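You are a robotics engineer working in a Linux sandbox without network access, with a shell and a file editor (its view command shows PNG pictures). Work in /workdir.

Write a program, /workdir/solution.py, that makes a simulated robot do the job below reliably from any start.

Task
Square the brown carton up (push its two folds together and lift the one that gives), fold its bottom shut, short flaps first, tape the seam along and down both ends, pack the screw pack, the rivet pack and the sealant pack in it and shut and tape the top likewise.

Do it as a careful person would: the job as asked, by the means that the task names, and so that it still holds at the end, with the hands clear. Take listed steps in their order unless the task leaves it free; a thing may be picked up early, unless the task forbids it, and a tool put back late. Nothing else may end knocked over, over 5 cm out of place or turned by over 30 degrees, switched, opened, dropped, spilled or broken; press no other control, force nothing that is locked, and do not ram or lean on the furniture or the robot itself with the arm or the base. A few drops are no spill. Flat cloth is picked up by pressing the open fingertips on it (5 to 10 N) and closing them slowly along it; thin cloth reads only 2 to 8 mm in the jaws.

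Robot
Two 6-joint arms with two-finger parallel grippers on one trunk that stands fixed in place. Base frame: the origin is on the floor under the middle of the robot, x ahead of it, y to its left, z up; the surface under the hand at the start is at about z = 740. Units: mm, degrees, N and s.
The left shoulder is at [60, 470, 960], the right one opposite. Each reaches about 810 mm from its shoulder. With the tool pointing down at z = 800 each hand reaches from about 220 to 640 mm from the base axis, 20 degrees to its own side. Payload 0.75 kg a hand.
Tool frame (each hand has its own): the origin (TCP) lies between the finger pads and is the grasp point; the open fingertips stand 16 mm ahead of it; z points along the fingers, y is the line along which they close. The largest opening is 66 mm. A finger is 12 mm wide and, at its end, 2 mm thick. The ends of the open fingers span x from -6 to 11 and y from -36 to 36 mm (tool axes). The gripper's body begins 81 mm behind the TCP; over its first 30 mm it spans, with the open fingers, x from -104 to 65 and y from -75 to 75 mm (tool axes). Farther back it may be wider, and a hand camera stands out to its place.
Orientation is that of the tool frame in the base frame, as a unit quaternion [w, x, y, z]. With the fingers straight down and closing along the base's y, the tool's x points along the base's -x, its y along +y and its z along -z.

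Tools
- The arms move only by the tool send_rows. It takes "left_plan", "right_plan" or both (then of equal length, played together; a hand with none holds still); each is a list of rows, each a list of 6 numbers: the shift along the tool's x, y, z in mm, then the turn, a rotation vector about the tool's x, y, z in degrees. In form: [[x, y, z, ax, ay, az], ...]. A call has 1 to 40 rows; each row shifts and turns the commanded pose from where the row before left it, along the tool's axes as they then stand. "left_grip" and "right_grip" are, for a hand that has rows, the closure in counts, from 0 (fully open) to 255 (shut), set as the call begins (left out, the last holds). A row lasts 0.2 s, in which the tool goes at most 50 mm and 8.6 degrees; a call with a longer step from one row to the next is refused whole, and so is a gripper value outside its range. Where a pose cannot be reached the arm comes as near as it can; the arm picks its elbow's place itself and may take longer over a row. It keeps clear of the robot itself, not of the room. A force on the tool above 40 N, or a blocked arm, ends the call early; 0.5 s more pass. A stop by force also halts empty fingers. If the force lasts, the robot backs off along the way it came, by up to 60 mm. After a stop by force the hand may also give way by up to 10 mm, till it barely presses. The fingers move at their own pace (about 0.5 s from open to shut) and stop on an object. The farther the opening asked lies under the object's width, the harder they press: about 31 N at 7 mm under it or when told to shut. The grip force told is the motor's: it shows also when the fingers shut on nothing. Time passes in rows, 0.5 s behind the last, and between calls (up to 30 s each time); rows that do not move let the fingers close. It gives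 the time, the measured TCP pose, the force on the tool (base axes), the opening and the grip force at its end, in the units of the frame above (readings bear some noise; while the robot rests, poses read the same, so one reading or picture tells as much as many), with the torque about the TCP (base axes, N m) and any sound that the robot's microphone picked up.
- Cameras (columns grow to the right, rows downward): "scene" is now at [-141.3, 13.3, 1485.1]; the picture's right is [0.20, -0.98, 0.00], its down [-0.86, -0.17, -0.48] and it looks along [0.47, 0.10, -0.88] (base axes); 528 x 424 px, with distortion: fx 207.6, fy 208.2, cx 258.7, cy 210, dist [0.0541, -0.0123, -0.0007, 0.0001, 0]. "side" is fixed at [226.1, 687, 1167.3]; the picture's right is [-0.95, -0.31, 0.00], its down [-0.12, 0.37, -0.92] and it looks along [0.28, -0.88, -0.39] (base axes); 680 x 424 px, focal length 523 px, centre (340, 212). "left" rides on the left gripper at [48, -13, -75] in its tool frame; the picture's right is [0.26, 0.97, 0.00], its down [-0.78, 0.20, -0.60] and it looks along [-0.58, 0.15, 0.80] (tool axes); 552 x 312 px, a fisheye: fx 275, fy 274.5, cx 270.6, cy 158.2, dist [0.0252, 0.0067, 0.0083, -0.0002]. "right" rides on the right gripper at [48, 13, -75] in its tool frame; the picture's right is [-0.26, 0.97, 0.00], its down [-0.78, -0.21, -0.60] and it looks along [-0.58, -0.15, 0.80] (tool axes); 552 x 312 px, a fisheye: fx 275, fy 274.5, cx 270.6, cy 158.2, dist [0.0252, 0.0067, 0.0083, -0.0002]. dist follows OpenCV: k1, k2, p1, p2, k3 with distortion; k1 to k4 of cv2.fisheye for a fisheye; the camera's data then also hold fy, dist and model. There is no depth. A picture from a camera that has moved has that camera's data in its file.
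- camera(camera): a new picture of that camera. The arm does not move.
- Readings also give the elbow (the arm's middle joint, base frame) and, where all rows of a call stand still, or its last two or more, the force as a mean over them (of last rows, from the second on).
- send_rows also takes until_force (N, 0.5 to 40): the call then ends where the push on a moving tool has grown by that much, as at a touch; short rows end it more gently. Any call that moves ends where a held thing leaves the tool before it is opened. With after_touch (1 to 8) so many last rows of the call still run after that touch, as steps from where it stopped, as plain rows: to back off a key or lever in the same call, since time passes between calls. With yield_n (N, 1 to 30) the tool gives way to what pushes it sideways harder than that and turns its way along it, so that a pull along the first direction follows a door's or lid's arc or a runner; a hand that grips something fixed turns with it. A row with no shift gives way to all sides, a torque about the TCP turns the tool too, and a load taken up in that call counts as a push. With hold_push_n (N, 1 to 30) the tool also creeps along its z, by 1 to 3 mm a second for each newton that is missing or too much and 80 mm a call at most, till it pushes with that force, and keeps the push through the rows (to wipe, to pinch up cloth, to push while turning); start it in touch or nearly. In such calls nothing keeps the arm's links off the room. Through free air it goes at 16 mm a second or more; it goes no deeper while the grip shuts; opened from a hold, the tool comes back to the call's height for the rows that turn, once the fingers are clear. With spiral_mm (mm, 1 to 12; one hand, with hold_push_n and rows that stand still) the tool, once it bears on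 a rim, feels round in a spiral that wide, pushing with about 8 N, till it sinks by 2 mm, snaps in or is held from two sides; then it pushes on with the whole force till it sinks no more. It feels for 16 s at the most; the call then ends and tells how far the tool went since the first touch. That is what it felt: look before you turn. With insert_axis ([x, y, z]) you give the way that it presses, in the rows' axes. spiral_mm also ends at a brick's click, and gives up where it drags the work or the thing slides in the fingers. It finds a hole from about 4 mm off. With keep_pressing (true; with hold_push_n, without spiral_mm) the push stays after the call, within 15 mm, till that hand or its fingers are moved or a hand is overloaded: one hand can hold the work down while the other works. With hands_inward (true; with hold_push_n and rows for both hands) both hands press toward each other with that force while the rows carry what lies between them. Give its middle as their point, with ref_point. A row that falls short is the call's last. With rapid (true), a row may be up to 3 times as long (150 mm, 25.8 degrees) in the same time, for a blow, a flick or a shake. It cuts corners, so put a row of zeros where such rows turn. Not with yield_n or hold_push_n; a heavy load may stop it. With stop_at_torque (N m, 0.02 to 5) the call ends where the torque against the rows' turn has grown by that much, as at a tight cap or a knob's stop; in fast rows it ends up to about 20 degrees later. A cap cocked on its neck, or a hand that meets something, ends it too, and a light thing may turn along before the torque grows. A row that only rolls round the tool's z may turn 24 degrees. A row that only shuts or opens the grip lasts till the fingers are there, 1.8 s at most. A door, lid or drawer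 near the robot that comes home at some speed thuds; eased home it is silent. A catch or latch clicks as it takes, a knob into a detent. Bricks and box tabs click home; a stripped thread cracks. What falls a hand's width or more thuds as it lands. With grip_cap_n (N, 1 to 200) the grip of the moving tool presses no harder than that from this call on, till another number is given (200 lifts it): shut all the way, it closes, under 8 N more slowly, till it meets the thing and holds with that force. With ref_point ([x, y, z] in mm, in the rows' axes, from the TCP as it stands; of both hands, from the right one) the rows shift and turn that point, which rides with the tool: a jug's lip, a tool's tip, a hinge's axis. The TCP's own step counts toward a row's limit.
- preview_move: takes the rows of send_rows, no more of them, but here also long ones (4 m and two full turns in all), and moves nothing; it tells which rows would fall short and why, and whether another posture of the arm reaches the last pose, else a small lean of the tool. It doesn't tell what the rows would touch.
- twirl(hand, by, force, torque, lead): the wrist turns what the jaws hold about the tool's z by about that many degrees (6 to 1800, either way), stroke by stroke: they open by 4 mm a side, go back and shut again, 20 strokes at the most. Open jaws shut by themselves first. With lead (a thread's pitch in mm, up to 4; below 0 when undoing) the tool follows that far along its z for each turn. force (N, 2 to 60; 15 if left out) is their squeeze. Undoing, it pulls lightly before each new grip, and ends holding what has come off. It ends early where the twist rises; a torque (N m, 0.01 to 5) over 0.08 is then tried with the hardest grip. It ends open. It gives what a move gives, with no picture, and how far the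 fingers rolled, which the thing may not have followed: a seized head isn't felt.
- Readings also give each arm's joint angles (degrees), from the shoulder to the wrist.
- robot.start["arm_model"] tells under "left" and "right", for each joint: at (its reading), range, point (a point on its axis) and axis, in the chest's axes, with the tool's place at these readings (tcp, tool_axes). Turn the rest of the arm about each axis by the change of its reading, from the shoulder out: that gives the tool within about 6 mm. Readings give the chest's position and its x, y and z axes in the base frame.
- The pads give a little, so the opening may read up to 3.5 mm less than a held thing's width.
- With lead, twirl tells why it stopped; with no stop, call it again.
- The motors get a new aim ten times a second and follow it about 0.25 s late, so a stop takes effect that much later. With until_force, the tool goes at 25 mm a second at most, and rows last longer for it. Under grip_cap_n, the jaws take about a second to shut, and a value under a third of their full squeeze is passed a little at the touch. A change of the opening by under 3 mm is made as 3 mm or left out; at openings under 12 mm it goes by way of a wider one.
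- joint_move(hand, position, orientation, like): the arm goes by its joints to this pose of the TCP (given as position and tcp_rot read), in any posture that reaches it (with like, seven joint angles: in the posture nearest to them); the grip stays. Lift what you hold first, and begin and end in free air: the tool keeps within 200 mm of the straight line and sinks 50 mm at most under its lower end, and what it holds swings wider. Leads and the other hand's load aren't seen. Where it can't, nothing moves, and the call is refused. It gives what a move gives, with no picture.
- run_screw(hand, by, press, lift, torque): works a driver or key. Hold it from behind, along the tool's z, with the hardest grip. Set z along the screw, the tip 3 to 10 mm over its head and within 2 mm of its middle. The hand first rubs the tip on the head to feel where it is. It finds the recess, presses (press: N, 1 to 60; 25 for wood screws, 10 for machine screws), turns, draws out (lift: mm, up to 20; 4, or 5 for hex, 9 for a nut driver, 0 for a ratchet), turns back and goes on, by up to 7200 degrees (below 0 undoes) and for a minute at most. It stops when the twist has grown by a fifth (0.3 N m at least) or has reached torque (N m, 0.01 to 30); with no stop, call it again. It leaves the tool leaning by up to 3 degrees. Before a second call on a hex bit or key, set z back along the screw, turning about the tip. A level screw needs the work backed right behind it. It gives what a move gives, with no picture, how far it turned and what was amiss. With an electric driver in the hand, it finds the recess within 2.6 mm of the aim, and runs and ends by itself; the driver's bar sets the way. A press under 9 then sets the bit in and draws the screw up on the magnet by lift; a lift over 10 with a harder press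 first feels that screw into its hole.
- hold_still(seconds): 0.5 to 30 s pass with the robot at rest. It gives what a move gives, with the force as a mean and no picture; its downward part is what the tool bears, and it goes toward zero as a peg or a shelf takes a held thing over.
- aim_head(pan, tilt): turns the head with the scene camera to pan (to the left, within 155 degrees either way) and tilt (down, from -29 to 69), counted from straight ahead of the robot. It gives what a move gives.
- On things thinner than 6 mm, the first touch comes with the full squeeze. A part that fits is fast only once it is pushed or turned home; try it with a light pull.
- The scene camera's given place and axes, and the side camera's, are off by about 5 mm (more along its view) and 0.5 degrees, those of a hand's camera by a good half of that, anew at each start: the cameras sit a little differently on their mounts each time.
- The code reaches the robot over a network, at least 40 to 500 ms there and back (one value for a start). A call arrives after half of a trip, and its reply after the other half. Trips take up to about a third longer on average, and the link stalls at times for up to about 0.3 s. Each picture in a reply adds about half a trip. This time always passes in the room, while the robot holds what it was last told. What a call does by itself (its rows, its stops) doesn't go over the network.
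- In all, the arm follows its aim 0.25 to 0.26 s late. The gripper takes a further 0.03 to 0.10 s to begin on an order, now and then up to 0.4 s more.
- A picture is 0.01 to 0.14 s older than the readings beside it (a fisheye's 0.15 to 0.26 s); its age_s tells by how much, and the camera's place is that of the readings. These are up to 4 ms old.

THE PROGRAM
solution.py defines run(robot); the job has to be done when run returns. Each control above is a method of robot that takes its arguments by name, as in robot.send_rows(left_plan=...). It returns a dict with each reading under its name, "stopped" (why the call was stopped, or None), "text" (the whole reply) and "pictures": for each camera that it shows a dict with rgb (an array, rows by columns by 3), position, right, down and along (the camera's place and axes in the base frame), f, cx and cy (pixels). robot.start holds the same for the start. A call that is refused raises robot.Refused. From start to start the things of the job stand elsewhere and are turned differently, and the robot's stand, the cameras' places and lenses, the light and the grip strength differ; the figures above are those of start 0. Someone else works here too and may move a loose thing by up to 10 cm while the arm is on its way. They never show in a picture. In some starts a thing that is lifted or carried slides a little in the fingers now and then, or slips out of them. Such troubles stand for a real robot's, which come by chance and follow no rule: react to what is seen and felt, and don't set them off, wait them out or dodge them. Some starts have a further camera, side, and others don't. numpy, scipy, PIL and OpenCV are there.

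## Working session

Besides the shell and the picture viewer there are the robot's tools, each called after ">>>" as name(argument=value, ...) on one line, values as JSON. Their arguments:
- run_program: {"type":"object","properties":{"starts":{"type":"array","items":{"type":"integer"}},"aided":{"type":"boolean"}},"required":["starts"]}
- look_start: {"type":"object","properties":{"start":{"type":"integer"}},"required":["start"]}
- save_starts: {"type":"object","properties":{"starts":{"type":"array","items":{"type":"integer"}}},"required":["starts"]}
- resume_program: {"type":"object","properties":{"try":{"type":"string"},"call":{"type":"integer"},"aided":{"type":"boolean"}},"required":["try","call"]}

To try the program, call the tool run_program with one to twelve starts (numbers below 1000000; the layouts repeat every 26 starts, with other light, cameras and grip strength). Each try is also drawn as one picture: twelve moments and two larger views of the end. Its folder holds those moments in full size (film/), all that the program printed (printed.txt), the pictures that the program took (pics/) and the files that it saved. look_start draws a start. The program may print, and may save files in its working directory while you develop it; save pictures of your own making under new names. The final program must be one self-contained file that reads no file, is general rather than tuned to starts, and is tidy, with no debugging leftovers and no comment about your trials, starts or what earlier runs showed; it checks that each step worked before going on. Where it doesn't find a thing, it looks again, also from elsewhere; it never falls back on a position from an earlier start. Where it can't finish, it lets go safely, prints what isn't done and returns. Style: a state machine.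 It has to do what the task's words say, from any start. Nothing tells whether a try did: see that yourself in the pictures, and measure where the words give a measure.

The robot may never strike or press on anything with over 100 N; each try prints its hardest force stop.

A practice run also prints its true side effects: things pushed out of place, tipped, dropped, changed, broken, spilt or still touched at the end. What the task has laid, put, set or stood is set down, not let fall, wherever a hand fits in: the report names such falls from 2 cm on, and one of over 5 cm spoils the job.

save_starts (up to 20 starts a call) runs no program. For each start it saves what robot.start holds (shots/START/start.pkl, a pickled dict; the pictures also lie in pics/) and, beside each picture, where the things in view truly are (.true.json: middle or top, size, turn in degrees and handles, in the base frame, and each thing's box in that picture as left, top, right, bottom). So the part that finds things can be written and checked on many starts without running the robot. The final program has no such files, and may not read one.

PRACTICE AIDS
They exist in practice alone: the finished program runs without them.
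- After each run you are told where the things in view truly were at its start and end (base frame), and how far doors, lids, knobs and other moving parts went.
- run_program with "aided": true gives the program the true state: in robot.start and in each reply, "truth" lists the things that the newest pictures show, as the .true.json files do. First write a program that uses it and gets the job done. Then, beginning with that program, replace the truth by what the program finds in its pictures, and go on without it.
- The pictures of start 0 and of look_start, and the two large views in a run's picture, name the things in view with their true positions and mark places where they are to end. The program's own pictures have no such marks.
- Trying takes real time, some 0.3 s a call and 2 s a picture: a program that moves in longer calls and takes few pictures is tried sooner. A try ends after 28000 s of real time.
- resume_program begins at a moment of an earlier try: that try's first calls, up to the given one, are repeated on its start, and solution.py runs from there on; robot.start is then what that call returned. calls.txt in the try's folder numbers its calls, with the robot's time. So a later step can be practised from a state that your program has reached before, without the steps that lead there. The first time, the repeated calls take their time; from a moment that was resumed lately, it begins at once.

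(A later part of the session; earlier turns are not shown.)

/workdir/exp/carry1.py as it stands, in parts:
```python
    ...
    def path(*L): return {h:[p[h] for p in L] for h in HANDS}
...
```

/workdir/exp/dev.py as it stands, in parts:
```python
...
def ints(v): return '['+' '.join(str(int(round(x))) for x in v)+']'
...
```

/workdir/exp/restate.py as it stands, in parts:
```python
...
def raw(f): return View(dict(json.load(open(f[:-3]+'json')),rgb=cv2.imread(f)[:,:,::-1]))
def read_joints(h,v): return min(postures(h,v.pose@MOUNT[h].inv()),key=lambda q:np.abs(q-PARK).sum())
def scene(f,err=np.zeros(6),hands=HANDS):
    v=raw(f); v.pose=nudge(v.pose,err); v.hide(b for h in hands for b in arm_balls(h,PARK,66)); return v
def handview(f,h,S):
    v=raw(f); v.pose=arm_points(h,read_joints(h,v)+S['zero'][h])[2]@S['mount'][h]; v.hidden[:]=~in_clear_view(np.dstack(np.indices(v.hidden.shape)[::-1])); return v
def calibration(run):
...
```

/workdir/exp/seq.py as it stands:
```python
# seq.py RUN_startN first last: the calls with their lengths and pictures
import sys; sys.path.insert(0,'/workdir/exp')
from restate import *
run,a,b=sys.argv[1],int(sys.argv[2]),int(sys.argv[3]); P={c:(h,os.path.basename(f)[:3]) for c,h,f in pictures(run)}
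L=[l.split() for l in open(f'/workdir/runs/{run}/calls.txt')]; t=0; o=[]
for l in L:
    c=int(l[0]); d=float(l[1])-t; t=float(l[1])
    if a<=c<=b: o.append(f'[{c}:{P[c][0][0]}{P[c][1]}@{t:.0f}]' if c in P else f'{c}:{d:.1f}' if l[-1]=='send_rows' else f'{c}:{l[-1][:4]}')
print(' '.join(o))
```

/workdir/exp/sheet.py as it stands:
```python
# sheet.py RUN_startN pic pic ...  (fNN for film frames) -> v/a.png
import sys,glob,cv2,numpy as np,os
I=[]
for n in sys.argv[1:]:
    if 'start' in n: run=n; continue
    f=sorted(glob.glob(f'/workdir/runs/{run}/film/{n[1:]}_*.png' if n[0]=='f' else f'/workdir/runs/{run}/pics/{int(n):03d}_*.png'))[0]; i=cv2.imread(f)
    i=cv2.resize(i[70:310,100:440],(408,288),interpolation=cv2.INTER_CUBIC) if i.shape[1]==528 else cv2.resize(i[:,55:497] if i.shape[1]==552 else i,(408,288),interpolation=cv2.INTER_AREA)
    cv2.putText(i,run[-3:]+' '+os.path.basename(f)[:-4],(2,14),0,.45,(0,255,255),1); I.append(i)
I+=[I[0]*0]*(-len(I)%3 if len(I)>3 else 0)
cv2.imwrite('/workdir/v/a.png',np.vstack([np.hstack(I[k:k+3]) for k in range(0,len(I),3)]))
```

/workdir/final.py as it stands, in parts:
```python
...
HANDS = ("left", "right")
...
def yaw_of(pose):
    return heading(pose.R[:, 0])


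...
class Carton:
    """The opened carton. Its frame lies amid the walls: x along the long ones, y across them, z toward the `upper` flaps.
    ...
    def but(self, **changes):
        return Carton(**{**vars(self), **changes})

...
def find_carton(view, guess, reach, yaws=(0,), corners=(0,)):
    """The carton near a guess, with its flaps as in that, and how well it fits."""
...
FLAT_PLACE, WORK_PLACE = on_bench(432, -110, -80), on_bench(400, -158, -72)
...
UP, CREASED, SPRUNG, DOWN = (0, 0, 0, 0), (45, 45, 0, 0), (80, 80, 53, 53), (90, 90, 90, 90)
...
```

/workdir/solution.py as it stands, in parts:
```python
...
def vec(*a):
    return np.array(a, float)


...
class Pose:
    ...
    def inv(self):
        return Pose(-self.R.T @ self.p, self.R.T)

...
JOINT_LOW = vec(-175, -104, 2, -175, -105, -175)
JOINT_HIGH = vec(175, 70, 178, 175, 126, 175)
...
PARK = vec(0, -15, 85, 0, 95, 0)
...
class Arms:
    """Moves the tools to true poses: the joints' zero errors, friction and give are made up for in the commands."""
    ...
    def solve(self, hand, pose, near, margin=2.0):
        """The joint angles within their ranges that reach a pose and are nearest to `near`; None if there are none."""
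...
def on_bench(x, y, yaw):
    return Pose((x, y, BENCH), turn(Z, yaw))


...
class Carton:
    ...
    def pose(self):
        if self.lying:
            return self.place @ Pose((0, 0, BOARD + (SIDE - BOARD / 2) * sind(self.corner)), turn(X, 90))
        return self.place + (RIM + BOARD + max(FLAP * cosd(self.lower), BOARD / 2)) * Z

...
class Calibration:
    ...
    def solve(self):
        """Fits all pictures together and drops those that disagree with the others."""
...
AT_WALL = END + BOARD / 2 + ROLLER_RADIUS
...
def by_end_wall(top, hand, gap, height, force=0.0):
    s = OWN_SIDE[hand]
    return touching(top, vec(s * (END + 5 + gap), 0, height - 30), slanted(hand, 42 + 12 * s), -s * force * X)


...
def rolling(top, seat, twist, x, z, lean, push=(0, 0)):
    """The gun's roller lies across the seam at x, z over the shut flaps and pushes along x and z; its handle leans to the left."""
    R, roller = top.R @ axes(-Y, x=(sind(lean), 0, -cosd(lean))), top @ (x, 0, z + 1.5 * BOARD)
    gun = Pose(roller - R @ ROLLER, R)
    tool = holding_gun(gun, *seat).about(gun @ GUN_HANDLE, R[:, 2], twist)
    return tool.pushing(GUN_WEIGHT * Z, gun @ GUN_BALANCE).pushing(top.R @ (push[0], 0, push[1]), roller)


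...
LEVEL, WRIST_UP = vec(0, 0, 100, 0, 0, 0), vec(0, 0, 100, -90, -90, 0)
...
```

View /workdir/v/a.png

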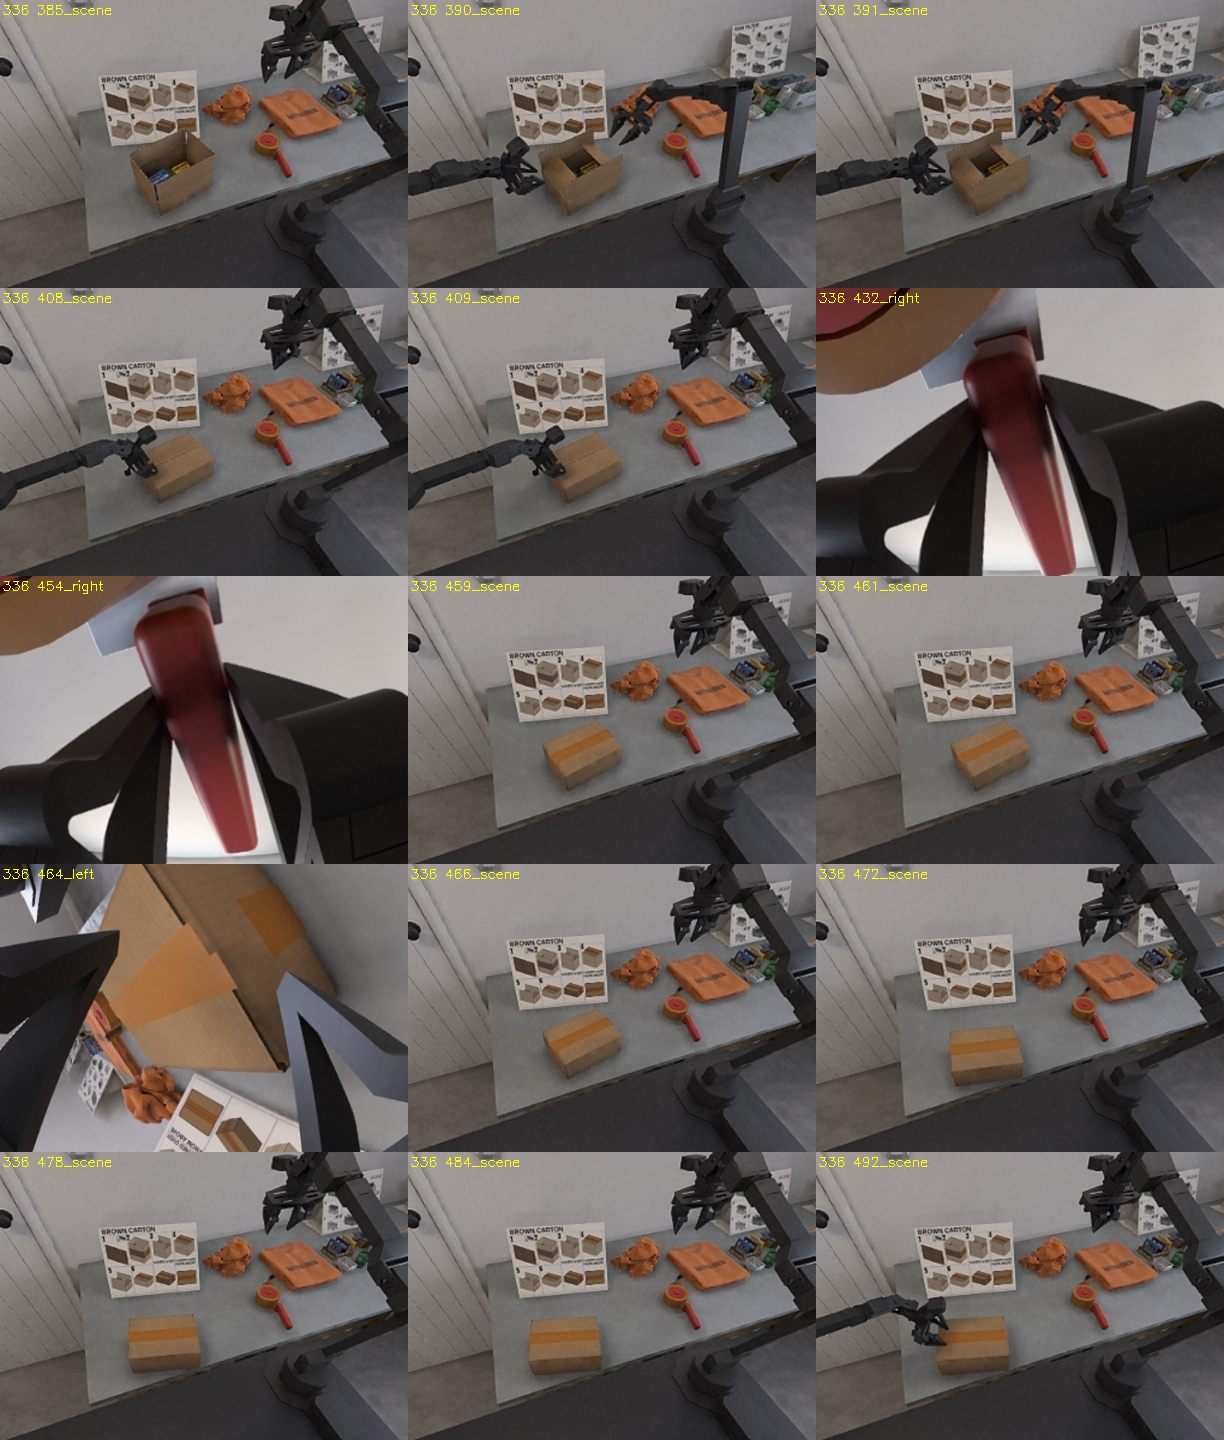

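```bash
cd /workdir && cat exp/restate.py; cat exp/ff.py | head -70; cat exp/aid.py | head -60; grep -n "def by_end_wall" -A10 solution.py; grep -n "def see_carton" -A16 solution.py; grep -n "def find_carton" -A32 solution.py; grep -n "def rolling" -A14 solution.py
```

```text
# rebuilds the job's state from a clean run's pictures: restate.py RUN_startN
import sys; sys.path.insert(0,'/workdir/exp')
from dev import *
def pictures(run):
    D=f'/workdir/runs/{run}/'; calls=[int(l.split()[0]) for l in open(D+'calls.txt') if l.split()[-1]=='camera']
    F=[f for f in sorted(glob.glob(D+'pics/*.png')) if '/000_' not in f]; assert len(F)==len(calls),(len(F),len(calls))
    return [(c,f.split('_')[-1][:-4],f) for c,f in zip(calls,F)]
def raw(f): return View(dict(json.load(open(f[:-3]+'json')),rgb=cv2.imread(f)[:,:,::-1]))
def read_joints(h,v): return min(postures(h,v.pose@MOUNT[h].inv()),key=lambda q:np.abs(q-PARK).sum())
def scene(f,err=np.zeros(6),hands=HANDS):
    v=raw(f); v.pose=nudge(v.pose,err); v.hide(b for h in hands for b in arm_balls(h,PARK,66)); return v
def handview(f,h,S):
    v=raw(f); v.pose=arm_points(h,read_joints(h,v)+S['zero'][h])[2]@S['mount'][h]; v.hidden[:]=~in_clear_view(np.dstack(np.indices(v.hidden.shape)[::-1])); return v
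def calibration(run):
    name=f'/workdir/runs/{run}/cal.pkl'
    if not os.path.exists(name):
        P=pictures(run); flat=search_flat(scene(P[0][2])); fit=Calibration(scene(P[1][2]),flat)
        for c,h,f in P[2:]:
            if h=='scene': break
            v=raw(f); q=read_joints(h,v); v.hidden[:]=~in_clear_view(np.dstack(np.indices(v.hidden.shape)[::-1])); fit.add(h,q,v)
        print('errors',np.round(fit.solve(),2))
        pickle.dump(dict(zero=fit.zero,mount=fit.mount,scene_error=fit.scene_error,flat=flat),open(name,'wb'))
    return pickle.load(open(name,'rb'))
def save(run,call,**more):
    S=calibration(run); zero=S.pop('zero')
    pickle.dump((call,({**S,'calibrated':True,**more},dict(zero=zero))),open(f'/workdir/runs/{run}/ck_{call}.pkl','wb'))
# fast-forward: the first moves of a state are only planned, and its first pictures come from a clean run
import sys; sys.path.insert(0,'/workdir/exp')
from aid import *
import restate
def pic(run,n): return glob.glob(f'/workdir/runs/{run}/pics/{n:03d}_*.png')[0]
def start(robot,run,call,**state):
    S=dict(restate.calibration(run)); P=dev.Proxy(robot); j=Job(P); P.job=j; P.n=call
    j.arms.zero=S.pop('zero'); j.__dict__.update(S,calibrated=True,**state); j.arms.resume(*HANDS); j.arms.unsettled=set(); return j
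def forward(j,run,moves,pics=()):
    real_move,real_look,left,pics=Arms.move,Senses.look,[moves],list(pics); S=restate.calibration(run)
    def done():
        if not left[0] and not pics: Arms.move,Senses.look=real_move,real_look; j.arms.read(j.robot.start); log('-- now for real')
    def move(a,step=35.,swing=7.,grip=None,squeeze=0,wait=0,trim=None,**paths):
        a.trim=trim or {}; lines,ends=a.plan({h:p if isinstance(p,list) else [p] for h,p in paths.items()},step,swing); a.opening.update(grip or {})
        for h in lines: a.command[h]=lines[h][-1]
        for s,e in zip((a.goal,a.give,a.drift),ends): s.update(e)
        for h in lines: a.angles[h]=a.goal[h]-a.zero[h]
        left[0]-=1; assert left[0]>=0; done(); return True
    def look(s,c):
        f=pic(run,pics.pop(0)); assert c in f,(c,f)
        if c=='scene':
            v=restate.raw(f); v.pose=nudge(v.pose,s.scene_error); v.hide(b for h in HANDS for b in arm_balls(h,s.arms.joints(h),40))
        else:
            v=restate.raw(f); s.arms.angles[c]=min(postures(c,v.pose@MOUNT[c].inv()),key=lambda q:np.abs(q-s.arms.angles[c]).sum())
            v.pose=s.arms.at(c)@s.mount[c]; v.hidden[:]=~in_clear_view(np.dstack(np.indices(v.hidden.shape)[::-1]))
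        done(); return v
    Arms.move,Senses.look=move,look
def say(j,t,*c):
    arms,top=j.arms,j.carton.top()
    log('>>',t,'w',ints(arms.width.values()),'off',*[ints(top.R.T@arms.off(h)) for h in HANDS],'tips',*[ints(top.inv()@(arms.at(h)@FINGERTIP)) for h in HANDS],'F',*[ints(top.R.T@arms.force[h]) for h in HANDS]); peek(j,*c) if c else 0
def at319(robot):
    "call 167: the right fork has been eased back to its loose pose"
    run='136_start319'; j=start(robot,run,167,carton=Carton(WORK_PLACE,upper=CREASED)); arms=j.arms
    j.carton=find_carton(restate.scene(pic(run,191),j.scene_error,()),j.carton,40,(-4,0,4),(0,))[0]; top=j.carton.top()
    forward(j,run,5)
    arms.go(20, grip={h: 48 for h in HANDS}, **{h: [arms.posture(h, forking(top, h, -10).back(40)), forking(top, h, -10)] for h in HANDS})
    arms.go(8, **{h: [forking(top, h, 50), forking(top, h, 75, 3), forking(top, h, 98, 5)] for h in HANDS})
    arms.go(swing=3, grip={h: 16 for h in HANDS}, **{h: [bending(top, h, a, 1, 5) for a in (12, 25, 45)] for h in HANDS})
    arms.go(swing=3, grip={h: SHUT for h in HANDS}, wait=2, **{h: [bending(top, h, a, force=4) for a in (45, 52)] for h in HANDS})
    arms.go(swing=4,right=bending(top,'right',35)+6*Z)
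    return j,arms,top
def at312(robot):
    "call 211: the gun is seated for the first taping"
    run='136_start312'; j=start(robot,run,211,carton=Carton(WORK_PLACE,upper=DOWN)); arms=j.arms
    n=[int(os.path.basename(f)[:3]) for c,h,f in restate.pictures(run) if h=='scene' and c<200][-2]
    v=restate.scene(pic(run,n),j.scene_error,('right',)); v.hide(arm_balls('left',arms.joints('left'),66))
    j.carton=find_carton(v,j.carton,40,(-4,0,4),(0,))[0]; top=j.carton.top()
    forward(j,run,4,[245])
    arms.go(7,left=[on_long_flap(top,'left',a,OPEN,f) for a,f in((80,9),(90,15))])
    prop=lambda *st: arms.go(25,6,right=[arms.posture("right",propping_gun(*s),LEVEL) for s in st])
    prop((48,0)); prop((60,0)); prop((75,0,30),(90,0,140)); arms.opening.update(left=OPEN,right=SHUT)
    j.see_seat(); j.handle_width=arms.width['right']; j.gun_home=on_bench(474,-537,-5)+29*Z; j.things[GUN]=j.gun_home
    return j,arms,top
def lane(j,base,dx,dy,policy,lean=-45):
    arms=j.arms; j.carton=base.but(place=base.place@Pose((dx,dy,0))); top=j.carton.top(); x,z=AT_WALL,-41; j.robot.quiet=True
    log('lane',dx,dy,policy,lean)
    j.roll(25,(x+60,20,-30),(x+30,z,lean)); j.roll(6,(x,z,lean,(-3,0))); stuck='rip' in arms.heard
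    for _ in range(13):
        used=j.twist(); j.roll(6,(x,z,lean,(-6.5,0)),twist=-used)
        slack,below=-arms.off('right')@top.R[:,0],-roller_height(top,arms.at('right'),j.seat,-j.twist())
        log('  climb x z slack below twist F',ints([x-AT_WALL,z,slack,below,j.twist(),arms.force['right']@top.R[:,0]]),'left',ints(top.R.T@arms.off('left')),arms.heard)
        if below<12: break
        stuck=stuck or 'rip' in arms.heard or slack<3 or x<AT_WALL-9
        if policy=='old': x,z=(x,z+min(below-7,13)) if stuck else (x-3.5,z)
        else:
            x,z=(max(x-np.clip(slack-6,0,3.5),AT_WALL-12),z+min(below-7,13)*(stuck and (slack<9 or z>-41 or x<AT_WALL-9)))
    j.roll(8,(x+30,z,lean)); j.roll(25,(x+60,20,-30)); log('  width after',arms.width['right']-j.handle_width); j.carton=base
def lookwall(j):
    peek(j,'scene'); top=j.carton.top(); j.arms.go(42,right=PARK); j.look_from('right',top@(240,0,100),top@(105,0,-15))
def at322(robot):
# truth-backed seeing and a runner with checkpoints
from geo import *
import dev, traceback
def fake(j): return j.robot.r.__class__.__name__=='Fake'
def truth_carton(S,old=None,off=-3*X):
    t=S['brown carton']; f=vec(*t['centre'])+off
    th=next((S[k]['now'] for k in('left wall','right wall') if k in S),180-S['back wall']['now'] if 'back wall' in S else 90)
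    ang=lambda names:[S[n+' flap']['now'] if n+' flap' in S else (old.upper[k] if old else 0) for k,n in enumerate(names)]
    if t['tilt']<20: return Carton(on_bench(*f[:2],t['yaw'])@Pose((85*cosd(th),0,0)),1,th,old.upper if old else [0]*4)
    yaw=wrap(t['yaw']+80,180)-80; P=on_bench(*f[:2],yaw); half=vec(85*cosd(th),85*sind(th)+1.8,0)
    if abs(wrap(t['yaw']-yaw))<90 and f[2]>830: return Carton(P@Pose(half),0,th,ang(['left bottom','right bottom','front bottom','back bottom']),0)
    return Carton(P@Pose(half*(1,-1,1)),0,180-th,ang(['left top','right top','back top','front top']),90)
def offset(j): return getattr(j,'off',-3*X)
_fc=dev.find_carton; _ft=dev.find_thing; SHARES=[]
def _w(f):
    def g(*a,**k): r=f(*a,**k); SHARES.append(round(r[1],2)); return r
    return g
dev.find_carton=_w(_fc); dev.find_thing=_w(_ft)
def shares(): o=' '.join(map(str,SHARES)); SHARES.clear(); return o
_see_carton=Job.see_carton
def see_carton(j,*a,**k):
    c=j.carton.but(**k)
    if fake(j): j.carton=c; return c
    try: n=_see_carton(j,*a,**k)
    finally: tell(j)
    d=c.place.inv()@n.place; o=f'      carton {ints(n.place.p[:2])} y{yaw_of(n.place):.0f} c{n.corner:.0f} moved {ints([*d.p[:2],yaw_of(d)])} fit {shares()}'
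    if 'brown carton' in j.robot.seen:
        T=truth_carton(j.robot.seen,c,offset(j)); e=T.place.inv()@n.place; o+=f' err {ints([*e.p[:2],yaw_of(e),n.corner-T.corner])}'
    log(o); return n
Job.see_carton=see_carton
def report(j,n):
    t=j.robot.seen.get(n if n!=GUN else 'red tape gun'); P=j.things[n]
    return f' {n[:3]} {ints([*P.p,yaw_of(P)])}'+(f' err {ints([*(P.p-t["centre"]-offset(j))[:2],wrap(yaw_of(P)-t["yaw"]-90*(n!=GUN),180)])}' if t else '')
_see=Job.see_packs
def see(j,names):
    if fake(j):
        for n in names: j.things.setdefault(n,Pose(RESTS[list(PACKS).index(n)]))
        return
    try: _see(j,names)
    finally: log('     ',*[report(j,n) for n in names if n in j.things],'fit',shares())
Job.see_packs=see
_see_gun=Job.see_gun
def see_gun(j):
    if fake(j): return j.things.setdefault(GUN,on_bench(443,-568,16)+29*Z)
    try: return _see_gun(j)
    finally: shares(); tell(j)
Job.see_gun=see_gun
_closely=Job.see_closely
def see_closely(j,n,h):
    if fake(j): return j.things[n]
    P=j.things[n]
    try: r=j.things[n]=_closely(j,n,h)
    finally: log('      close',report(j,n),'moved',ints((j.things[n].p-P.p)[:2]),'fit',shares()); j.things[n]=P
    return r
Job.see_closely=see_closely
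_see_flat=Job.see_flat
def see_flat(j):
    if fake(j): j.flat=FLAT_PLACE if hasattr(j,'_f') else j.flat; j._f=1; return j.flat
    r=_see_flat(j); tell(j); return r
Job.see_flat=see_flat
1017:def by_end_wall(top, hand, gap, height, force=0.0):
1018-    s = OWN_SIDE[hand]
1019-    return touching(top, vec(s * (END + 5 + gap), 0, height - 30), slanted(hand, 42 + 12 * s), -s * force * X)
1020-
1021-
1022-def holding_gun(gun, droop=0.0, along=0.0, across=0.0):
1023-    return gun @ Pose(GUN_HANDLE - (along, 0, across), axes((sind(droop), 0, -cosd(droop)), x=X)).back(9)
1024-
1025-
1026-def propping_gun(angle, droop=0.0, height=0.0):
1027-    """The gun points down toward the right shoulder at an angle, with its nose at a height over the bench."""
1186:    def see_carton(self, corners=(0,), **expected):
1187-        """Finds the carton, which has to have the shape that is expected of it."""
1188-        guess = self.carton.but(**expected)
1189-        for view in self.views(guess.place):
1190-            for reach, yaws in ((40, (-4, 0, 4)), (130, range(-24, 25, 6))):
1191-                carton, share = find_carton(view, guess, reach, yaws, corners)
1192-                if share > 0.62 and abs(carton.corner - guess.corner) < max(corners) + 12:
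1193-                    self.carton = carton
1194-                    return carton
1195-        raise Trouble("the carton is not as it should be")
1196-
1197-    def see_contents(self):
1198-        """The packs that lie in the open carton."""
1199-        place = self.see_carton().place
1200-        view = self.look_from("right", place.p + 340 * Z, place.p)
1201-        inside = lambda image: view.ground_map(image.astype(np.float32) * (1 - view.hidden), place + 38 * Z, (116, 80), 2)
1202-        white = (np.abs(view.brown) < 0.25) & (view.light > 1.4 * np.median(inside(view.light)))
896:def find_carton(view, guess, reach, yaws=(0,), corners=(0,)):
897-    """The carton near a guess, with its flaps as in that, and how well it fits."""
898-    shape = lambda x, y, yaw, corner=guess.corner: guess.but(place=on_bench(x, y, yaw), corner=corner)
899-    fit = Fit(view, view.card_in_glare, lambda *numbers: [panel.corners() for panel in shape(*numbers).panels()])
900-    count = 3 + (len(corners) > 1)
901-    numbers = fit.search([(*guess.place.p[:2], yaw_of(guess.place) + yaw, guess.corner + corner)[:count] for yaw in yaws for corner in corners], reach)
902-    numbers, share = fit.refine(numbers, vec(20, 20, 8, 10)[:count])
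903-    return shape(*numbers), share
904-
905-
906-def support(view, carton):
907-    """By how many pixels of a carton's silhouette those that look like cardboard outnumber the others."""
908-    covered = silhouette(view, [panel.corners() for panel in carton.panels()]) > 0
909-    return ((2 * view.card_in_glare - 1) * (1 - view.hidden))[covered].sum()
910-
911-
912-# ---------------------------------------------------------------- tool poses
913-# Frames of the carton have x along the seam to the right, y away from the robot and z up; `top` lies amid its upper opening.
914-# The left hand works the left short flap and the near long one, the right hand the other two.
915-
916-OWN_SIDE = {"left": -1, "right": 1}
917-ROLLER, ROLLER_RADIUS = vec(141.5, -51, 0), 12.5      # these points are in the tape gun's frame
918-AT_WALL = END + BOARD / 2 + ROLLER_RADIUS
919-GUN_HANDLE, GUN_BALANCE, GUN_WEIGHT = vec(-43, -17.9, -2), vec(20, 0, 0), 4.5
920-PAD_TWIST = 3.5                                       # degrees of the gun's twist that prise the fingers apart by 1 mm
921-
922-
923-def slanted(hand, tilt, camera_side=-X):
924-    """A tool that points down and leans out over its own end of the carton."""
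925-    return axes((-OWN_SIDE[hand] * sind(tilt), 0, -cosd(tilt)), x=camera_side)
926-
927-
928-def touching(frame, point, R, force=(0, 0, 0)):
1039:def rolling(top, seat, twist, x, z, lean, push=(0, 0)):
1040-    """The gun's roller lies across the seam at x, z over the shut flaps and pushes along x and z; its handle leans to the left."""
1041-    R, roller = top.R @ axes(-Y, x=(sind(lean), 0, -cosd(lean))), top @ (x, 0, z + 1.5 * BOARD)
1042-    gun = Pose(roller - R @ ROLLER, R)
1043-    tool = holding_gun(gun, *seat).about(gun @ GUN_HANDLE, R[:, 2], twist)
1044-    return tool.pushing(GUN_WEIGHT * Z, gun @ GUN_BALANCE).pushing(top.R @ (push[0], 0, push[1]), roller)
1045-
1046-
1047-def roller_height(top, tool, seat, twist):
1048-    gun = tool @ holding_gun(Pose(), *seat).inv()
1049-    return (gun.about(gun @ GUN_HANDLE, gun.R[:, 2], -twist) @ ROLLER - top.p)[2] - 1.5 * BOARD
1050-
1051-
1052-# ---------------------------------------------------------------- knowing where things are
1053-
```

```bash
cd /workdir && sed -n 215,356p solution.py
```

```text
    def aim(self, hand):
        return arm_points(hand, self.goal[hand])[2]

    def off(self, hand):
        return self.at(hand).p - self.aim(hand).p

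    def miss(self, hand):
        return np.linalg.norm(self.off(hand))

    def parked(self, hand):
        return np.abs(self.goal[hand] - PARK).max() < 5

    def solve(self, hand, pose, near, margin=2.0):
        """The joint angles within their ranges that reach a pose and are nearest to `near`; None if there are none."""
        options = [wrap(q - self.zero[hand]) for q in postures(hand, pose)]
        for q in options:
            roll = near[5] + wrap(q[5] - near[5])
            q[5] = np.clip(roll, -172.5, 172.5) if abs(roll) < 190 else q[5]    # the last joint may stop a little short
        options = [q + self.zero[hand] for q in options if (q > JOINT_LOW + margin).all() and (q < JOINT_HIGH - margin).all()]
        return min(options, key=lambda q: np.abs(q - near).sum(), default=None)

    def posture(self, hand, pose, near=PARK):
        q = self.solve(hand, pose, near)
        if q is None:
            raise Trouble(f"the {hand} hand cannot get to {pose.p.round()}")
        return q

    def leg(self, now, goals, step, swing):
        """Joint angles, row by row, that take the hands to their next waypoints together.

        A pose is approached along a straight line, a set of joint angles by turning the joints evenly."""
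        count = 1
        while True:
            rows, worst = {}, 0.0
            for h, goal in goals.items():
                rows[h], q = [], now[h]
                begin = before = arm_points(h, q)[2]
                for share in np.arange(1, count + 1) / count:
                    if isinstance(goal, Pose):
                        pose = begin.toward(goal, share)
                        after = self.solve(h, pose, q)
                        if after is None or count > 60 and np.abs(after - q).max() > 60:
                            raise Trouble(f"the {h} hand cannot get to {goal.p.round()}")
                    else:
                        after = now[h] + share * (goal - now[h])
                        pose = arm_points(h, after)[2]
                    worst = max(worst, np.linalg.norm(pose.p - before.p) / step, np.abs(after - q).max() / 15,
                                np.linalg.norm(rotvec(before.R.T @ pose.R)) / swing)
                    rows[h].append(after)
                    q, before = after, pose
            if worst <= 1.02:
                return rows
            count = int(np.ceil(count * worst))

    def plan(self, paths, step, swing):
        """The poses to command, row by row, for the hands' waypoints; and the goal, give and drift at their end."""
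        now, give, drift = ({h: state[h] for h in paths} for state in (self.goal, self.give, self.drift))
        lines = {h: [] for h in paths}
        for k in range(max(map(len, paths.values()), default=0)):
            goals = {h: path[min(k, len(path) - 1)] for h, path in paths.items()}
            for h, rows in self.leg(now, goals, step, swing).items():
                wanted = joint_torques(h, rows[-1], getattr(goals[h], "wrench", Pose.wrench)) / STIFFNESS + self.trim.get(h, 0)
                for share, q in zip(np.arange(1, len(rows) + 1) / len(rows), rows):
                    now[h], drift[h] = q, np.clip(drift[h] + (q - now[h]), -1, 1)
                    q = q + give[h] + share * (wanted - give[h]) + drift[h] * self.friction[h] + sag(h, q) - self.zero[h]
                    q[2] = max(q[2], UPPER_BEND + 6)
                    lines[h].append(arm_points(h, np.clip(q, JOINT_LOW + 0.5, JOINT_HIGH - 0.5))[2])
                give[h] = wanted
        return lines, (now, give, drift)

    def move(self, step=35.0, swing=7.0, grip=None, squeeze=HARDEST, wait=0, trim=None, **paths):
        """Sends the hands along their waypoints; `grip` gives openings in mm. False if the move was cut short."""
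        self.trim = trim or {}
        lines, ends = self.plan({h: p if isinstance(p, list) else [p] for h, p in paths.items()}, step, swing)
        grips = {h + "_grip": int(round(255 * (1 - opening / OPEN))) for h, opening in (grip or {}).items()}
        grips.update(dict(grip_cap_n=squeeze) if grip else {})
        self.opening.update(grip or {})
        still = {h: self.command[h] for h in grip or {}}
        queue = [{**still, **dict(zip(lines, poses))} for poses in zip(*lines.values())]
        queue += (queue[-1:] or [still]) * max(wait, not queue)
        heard = ""
        for _ in range(20):
            queue = in_rows([{h: self.command[h] for h in queue[0]}, *queue], min(2 * step + 5, 49))
            steps = {h: [a[h].inv() @ b[h] for a, b in zip(queue, queue[1:41])] for h in queue[0]}
            reply = self.robot.send_rows(**grips, **{h + "_plan": [[*s.p.tolist(), *rotvec(s.R).tolist()] for s in steps[h]] for h in steps})
            self.read(reply)
            self.heard = heard = heard + self.heard
            if self.stopped or "out of reach" in reply["text"]:
                self.resume(*[h for h in HANDS if h in steps or h in str(self.stopped)])
                brushed = re.search(r"row (\d+) \((left|right) hand\): the held thing left", reply["text"])
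                if not brushed or self.opening[brushed[2]] == SHUT:
                    return False
                queue = queue[min(int(brushed[1]), len(queue) - 1):]
                continue
            self.command.update(queue[:41][-1])
            queue = queue[41:]
            if not queue:
                for state, end in zip((self.goal, self.give, self.drift), ends):
                    state.update(end)
                return True
        return False

    def go(self, *limits, **more):
        """A move that has to get to its end. A wrist that has caught at its straight pose is sent on from there."""
        done = self.move(*limits, **more)
        ends = {h: more[h][-1] if isinstance(more[h], list) else more[h] for h in HANDS if h in more}
        free = {h: q for h, q in ends.items() if not isinstance(q, Pose)}
        for again in range(5):
            if done and all(np.abs(self.joints(h) - q).max() < 25 for h, q in free.items()):
                return self.settle(*free) if again else None
            check(not self.stopped and len(free) == len(ends), "an arm was stopped on its way")
            self.resume(*free)
            done = self.move(*limits, **free)
        raise Trouble("a wrist does not come round")

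    def resume(self, *hands):
        """Takes up from where the hands have been left, which is somewhat below their commands."""
        for hand in hands:
            q = self.goal[hand] = self.joints(hand)
            self.command[hand], self.give[hand] = arm_points(hand, q + 0.6 * sag(hand, q) - self.zero[hand])[2], np.zeros(6)
            self.unsettled.add(hand)

    def withdraw(self, hand, back, height):
        """Eases a hand off what it touches, back along its fingers and then up to a height, as far as it can get."""
        pose, way = self.aim(hand).back(back), [self.goal[hand]]
        rise = max(height - pose.p[2], 0)
        for goal in (pose.back(-back / 2), *[pose + up * Z for up in np.linspace(0, rise, 2 + int(rise / 38))]):
            q = self.solve(hand, goal, way[-1])
            if q is not None and np.abs(q - way[-1]).max() < 70:
                way.append(q)
        self.move(20, **{hand: way})

    def steer(self, hand, pose, times=1):
        """Takes a hand to a pose close by; by what it has fallen short so far is added to the command."""
        for _ in range(times):
            trim = np.clip(self.trim.get(hand, 0) + self.goal[hand] - self.joints(hand), -MOST_TRIM, MOST_TRIM)
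            self.go(12, 5, trim={hand: trim}, **{hand: pose})
            if self.miss(hand) < 3:
                break

    def settle(self, *hands):
```

```bash
cd /workdir && cat > exp/d336.py <<'E'
import sys; sys.path.insert(0,'/workdir/exp')
from restate import *
run='148_start336'; S=calibration(run)
pic=lambda n: glob.glob(f'/workdir/runs/{run}/pics/{n:03d}_*.png')[0]
def sc(n,hands=HANDS): return scene(pic(n),S['scene_error'],hands)
def show(t,c,s): print(t,ints([*c.place.p[:2],yaw_of(c.place)]),round(s,2))
def chain(n,c,hands=HANDS):
    v=sc(n,hands)
    for reach,yaws in((40,(-4,0,4)),(130,range(-24,25,6))):
        r,s=find_carton(v,c,reach,yaws); show(f'  {n} r{reach}',r,s)
        if s>.62: break
    b,s2=find_carton(v,c,130,range(-88,89,8)); show(f'  {n} wide',b,s2)
    return r
c=Carton(WORK_PLACE,upper=UP,lower=90); c=chain(385,c)
c=chain(391,c.but(upper=CREASED),()); c=chain(408,c.but(upper=DOWN),('right',)); c=chain(461,c); c=chain(466,c)
for n in(472,478,484,496,498): c=chain(n,c.but(place=WORK_PLACE))
E
python3 exp/d336.py
```

```text
errors [0.2 0.2 0.2 0.3 0.2 0.1 0.3 0.3 0.3 0.2 0.2 0.2]
  385 r40 [402 -156 -74] 0.91
  385 wide [402 -156 -74] 0.91
  391 r40 [403 -155 -74] 0.94
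  391 wide [403 -155 -74] 0.94
  408 r40 [401 -158 -76] 0.82
  408 wide [401 -158 -76] 0.81
  461 r40 [402 -159 -77] 0.89
  461 wide [402 -159 -77] 0.89
  466 r40 [402 -159 -77] 0.88
  466 wide [402 -159 -77] 0.88
  472 r40 [351 -124 -100] 0.88
  472 wide [351 -124 -100] 0.88
  478 r40 [357 -105 -102] 0.87
  478 wide [357 -105 -103] 0.87
  484 r40 [355 -79 -101] 0.66
  484 wide [356 -80 -104] 0.88
  496 r40 [356 -78 -101] 0.7
  496 wide [356 -79 -104] 0.87
  498 r40 [355 -78 -100] 0.63
  498 wide [356 -79 -104] 0.88
```

```bash
cd /workdir && python3 exp/seq.py 148_start333 140 330; cat runs/148_start333/printed.txt; ls runs/148_start333/film runs/148_start336/film; python3 exp/sheet.py 148_start336 466 472 478 484 492 496 504 511 530
```

```text
140:2.1 141:1.7 142:6.0 143:1.5 144:1.3 145:4.7 [146:s175@320] 147:7.9 148:2.3 149:1.7 150:7.6 151:2.0 [152:s182@342] 153:3.7 154:2.5 155:5.5 156:2.7 [157:s187@357] 158:3.4 159:2.1 160:1.4 161:1.7 162:5.9 163:2.6 164:5.7 165:1.1 166:2.3 167:4.0 168:1.5 169:1.6 170:2.7 171:3.5 172:1.6 173:1.5 [174:s205@399] 175:5.7 176:2.4 177:1.7 178:1.3 179:2.0 [180:s211@413] 181:3.7 182:2.5 183:5.5 184:2.9 [185:s216@428] 186:3.3 187:1.7 188:1.4 189:1.8 190:5.9 191:2.6 192:5.4 193:2.7 [194:s226@453] 195:1.6 196:1.6 [197:s229@456] 198:2.5 199:3.2 200:4.1 201:1.9 202:1.9 203:0.9 204:2.1 205:3.4 206:7.8 207:1.6 208:1.2 209:2.1 210:2.8 211:4.1 212:4.3 [213:s246@500] 214:1.5 215:3.0 216:3.9 [217:s250@509] [218:s251@510] 219:3.9 220:1.9 221:4.1 222:4.3 223:2.2 224:4.1 225:4.6 [226:s259@535] 227:1.5 228:2.8 229:3.8 [230:s263@544] [231:s264@544] 232:4.9 233:4.7 234:3.9 235:1.2 236:3.0 237:3.6 238:1.5 239:1.5 240:3.4 241:3.8 242:1.5 243:1.5 [244:s278@579] [245:s279@580] 246:3.7 247:1.9 248:4.1 249:4.7 250:2.2 251:4.1 252:4.3 [253:s287@606] [254:s288@606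] 255:7.3 256:2.3 257:hold [258:r292@617] 259:1.9 260:hold [261:r295@620] 262:1.5 263:1.4 264:0.9 265:2.3 266:3.7 267:hold [268:r302@632] 269:7.1 270:5.2 271:2.4 272:hold [273:r308@648] 274:3.8 275:1.9 276:0.9 277:1.4 278:1.3 279:1.3 280:8.4 281:4.8 282:3.5 283:2.7 284:4.3 285:8.8 286:1.1 287:0.9 288:1.0 289:0.9 290:0.9 291:0.9 292:1.0 293:0.9 294:1.7 295:8.0 296:3.1 297:4.6 298:3.3 299:hold [300:r337@720] 301:7.8 302:5.6 303:1.4 304:6.6 [305:s342@742] [306:s343@744] 307:4.1 308:hold [309:l346@749] 310:3.7 311:3.2 312:hold [313:r350@758] 314:3.3 [315:s352@761] 316:8.5 317:1.8 318:2.1 319:6.4 320:2.6 [321:s358@783] 322:5.1 323:1.7 324:2.2 325:6.4 326:2.6 [327:s364@801] 328:8.1 [329:s366@809] [330:s367@812]
fold_right: an arm was stopped on its way
keep_shut: the carton has turned too far to be taped
keep_shut: the carton has turned too far to be taped
shut_again: an arm was stopped on its way
fetch_gun: the tape gun has not come along
runs/148_start333/film:
00_0s.png
01_178s.png
02_357s.png
03_579s.png
04_744s.png
05_839s.png
06_945s.png
07_989s.png
08_1088s.png
09_1147s.png
10_1306s.png
11_1326s.png

runs/148_start336/film:
00_0s.png
01_340s.png
02_679s.png
03_937s.png
04_1079s.png
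05_1185s.png
06_1265s.png
07_1294s.png
08_1344s.png
09_1373s.png
10_1402s.png
11_1452s.png
```

View /workdir/v/a.png

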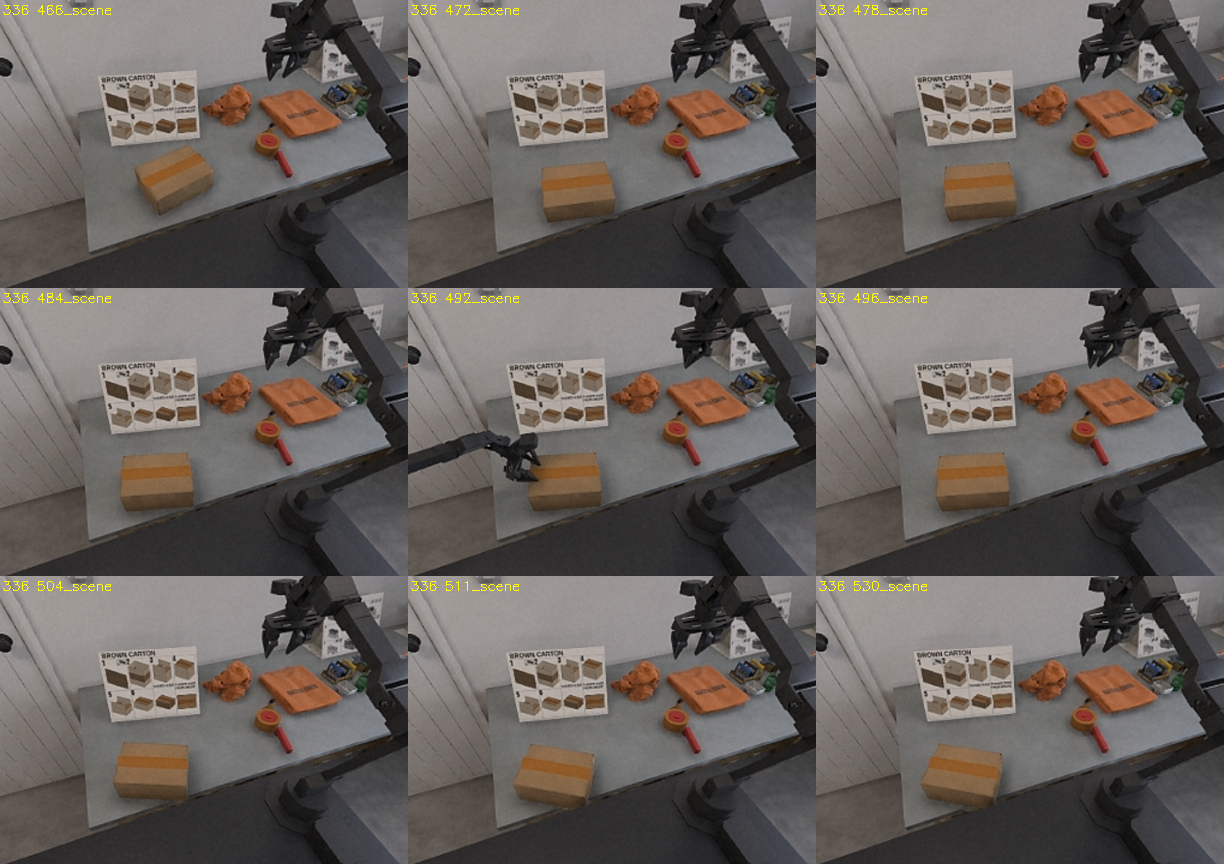

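```bash
cd /workdir && grep -n "def look_from" -A14 solution.py; grep -n "def views" -A22 solution.py; cat > exp/d336b.py <<'E'
import sys; sys.path.insert(0,'/workdir/exp')
from restate import *
run='148_start336'; S=calibration(run)
pic=lambda n: glob.glob(f'/workdir/runs/{run}/pics/{n:03d}_*.png')[0]
def sc(n,hands=HANDS): return scene(pic(n),S['scene_error'],hands)
for n,m,h,c in((283,280,'left',Carton(WORK_PLACE,upper=DOWN)),(287,280,'right',Carton(WORK_PLACE,upper=DOWN)),(464,461,'left',Carton(WORK_PLACE,upper=DOWN,lower=90))):
    c=find_carton(sc(m),c,40,(-4,0,4))[0]; v=handview(pic(n),h,S); print(n,h,ints(c.top().inv()@v.pose.p),ints(read_joints(h,raw(pic(n)))))
for n in (517,537,541,551,555):
    h='left' if 'left' in pic(n) else 'right'; print(n,h,ints(handview(pic(n),h,S).pose.p))
a=Arms.__new__(Arms); a.zero=S['zero']
for place in ((402,-159,-77),(400,-158,-72),(351,-124,-100)):
    top=Carton(on_bench(*place),upper=DOWN,lower=90).top()
    for h in HANDS:
        print(place,h,[ints(q) if (q:=a.solve(h,by_end_wall(top,h,*s),PARK)) is not None else None for s in((50,40),(0,0),(0,30))],ints(by_end_wall(top,h,0,0).p))
print(JOINT_LOW,JOINT_HIGH,PARK)
top=Carton(on_bench(402,-159,-77),upper=DOWN,lower=90).top()
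for along in (0,10,20,30):
  for across in (-10,0,10):
    o=[]
    for st in ((-116,12.5,25),(-AT_WALL,15,45),(-AT_WALL-8,2,62),(-AT_WALL-10,-14,70)):
        p=rolling(top,vec(0,along,across),0,*st); q=a.solve('right',p,LEVEL); o.append((ints(p.p),None if q is None else ints(q)))
    print(along,across,o[-2:])
E
python3 exp/d336b.py
```

```text
1096:    def look_from(self, hand, eye, target):
1097-        """A picture from a parked hand, which takes its camera as near to `eye` as it can and goes back."""
1098-        for short, nod in itertools.product(range(0, 700, 30), (12, 0)):
1099-            tools = [facing(hand, eye + short * unit((SHOULDER[hand] - eye) * (1, 1, 0)), target, roll, nod) for roll in range(0, 360, 10)]
1100-            options = [q for tool in tools if (q := self.arms.solve(hand, tool, PARK, margin=8)) is not None and q[4] > 15]
1101-            if options:
1102-                self.arms.go(42, grip={hand: OPEN}, **{hand: min(options, key=lambda q: np.abs(q - PARK).sum())})
1103-                view = self.look(hand)
1104-                self.park(hand)
1105-                return view
1106-        return self.look(hand)
1107-
1108-    def views(self, place):
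1109-        """Pictures of a place, for as long as more are asked for: from the head, with the head turned to it, and from the hands."""
1110-        yield self.look("scene")
1108:    def views(self, place):
1109-        """Pictures of a place, for as long as more are asked for: from the head, with the head turned to it, and from the hands."""
1110-        yield self.look("scene")
1111-        self.robot.aim_head(pan=heading(place.p + 140 * X), tilt=58)
1112-        view = self.look("scene")
1113-        self.robot.aim_head(**GAZE)
1114-        yield view
1115-        for hand in HANDS:
1116-            if self.arms.parked(hand):
1117-                yield self.look_from(hand, vec(*place.p[:2], 1090), place.p)
1118-
1119-    def see_flat(self):
1120-        for view in self.views(BENCH_MIDDLE):
1121-            self.flat = search_flat(view)
1122-            if self.flat:
1123-                return self.flat
1124-        raise Trouble("the flat carton is not to be seen")
1125-
1126-    def see_cloth(self):
1127-        """Whether cloth, which is more strongly coloured than card, lies against the flat carton's far corner."""
1128-        view = self.look("scene")
1129-        brown = lambda points: np.median(sample(view.brown, view.project(self.flat @ points)))
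1130-        return brown(FAR_CORNER + [(-14, 15, 0), (8, 15, 0), (14, -7, 0)]) > 1.5 * brown(FLAT_TOP.points)
283 left [-236 -8 98] [44 31 77 59 55 0]
287 right [241 4 98] [-6 40 76 54 112 0]
464 left [-234 4 100] [43 36 79 51 55 -24]
517 left [382 -133 1090]
537 left [297 -53 1088]
541 right [293 -50 1090]
551 left [295 -54 1089]
555 right [295 -52 1091]
(402, -159, -77) left ['[52 28 93 23 33 -42]', '[54 40 81 21 33 -38]', '[54 37 80 19 37 -35]'] [372 -30 824]
(402, -159, -77) right ['[-4 32 103 53 76 44]', '[2 36 106 59 69 41]', '[2 31 106 57 71 45]'] [434 -297 816]
(400, -158, -72) left ['[55 27 96 18 29 -30]', '[57 39 84 16 30 -27]', '[57 36 83 14 33 -25]'] [359 -32 824]
(400, -158, -72) right ['[-3 35 95 50 81 46]', '[3 39 100 55 73 43]', '[3 35 100 54 75 46]'] [444 -293 816]
(351, -124, -100) left ['[43 31 89 34 48 -78]', '[48 39 82 34 45 -74]', '[48 37 81 32 48 -71]'] [374 6 824]
(351, -124, -100) right ['[0 9 147 81 54 30]', '[11 20 144 99 50 20]', '[11 13 144 93 49 29]'] [326 -263 816]
[-175. -104.    2. -175. -105. -175.] [175.  70. 178. 175. 126. 175.] [  0. -15.  85.   0.  95.   0.]
0 -10 [('[320 121 962]', '[83 54 61 -99 72 54]'), ('[316 137 925]', '[84 62 53 -98 73 46]')]
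0 0 [('[330 123 962]', '[82 55 59 -99 71 53]'), ('[326 140 925]', '[83 63 51 -98 72 45]')]
0 10 [('[339 126 962]', '[81 56 58 -99 70 53]'), ('[336 142 925]', '[82 64 49 -98 71 44]')]
10 -10 [('[318 130 967]', '[84 55 57 -98 72 52]'), ('[314 147 928]', '[84 64 48 -97 72 43]')]
10 0 [('[328 132 967]', '[83 56 55 -98 71 51]'), ('[324 149 928]', '[83 65 46 -97 71 42]')]
10 10 [('[337 134 967]', '[82 57 53 -98 70 50]'), ('[333 151 928]', '[82 66 43 -97 70 41]')]
20 -10 [('[316 138 972]', '[84 57 53 -97 72 49]'), ('[312 156 931]', '[84 66 42 -96 72 39]')]
20 0 [('[326 141 972]', '[83 58 51 -97 71 48]'), ('[322 158 931]', '[83 67 40 -96 71 38]')]
20 10 [('[335 143 972]', '[82 59 49 -97 70 47]'), ('[331 160 931]', None)]
30 -10 [('[314 147 976]', '[84 59 48 -96 72 46]'), ('[310 165 935]', None)]
30 0 [('[324 149 976]', '[83 60 46 -96 71 45]'), ('[320 167 935]', None)]
30 10 [('[333 151 976]', '[82 61 44 -95 70 44]'), ('[329 169 935]', None)]
```

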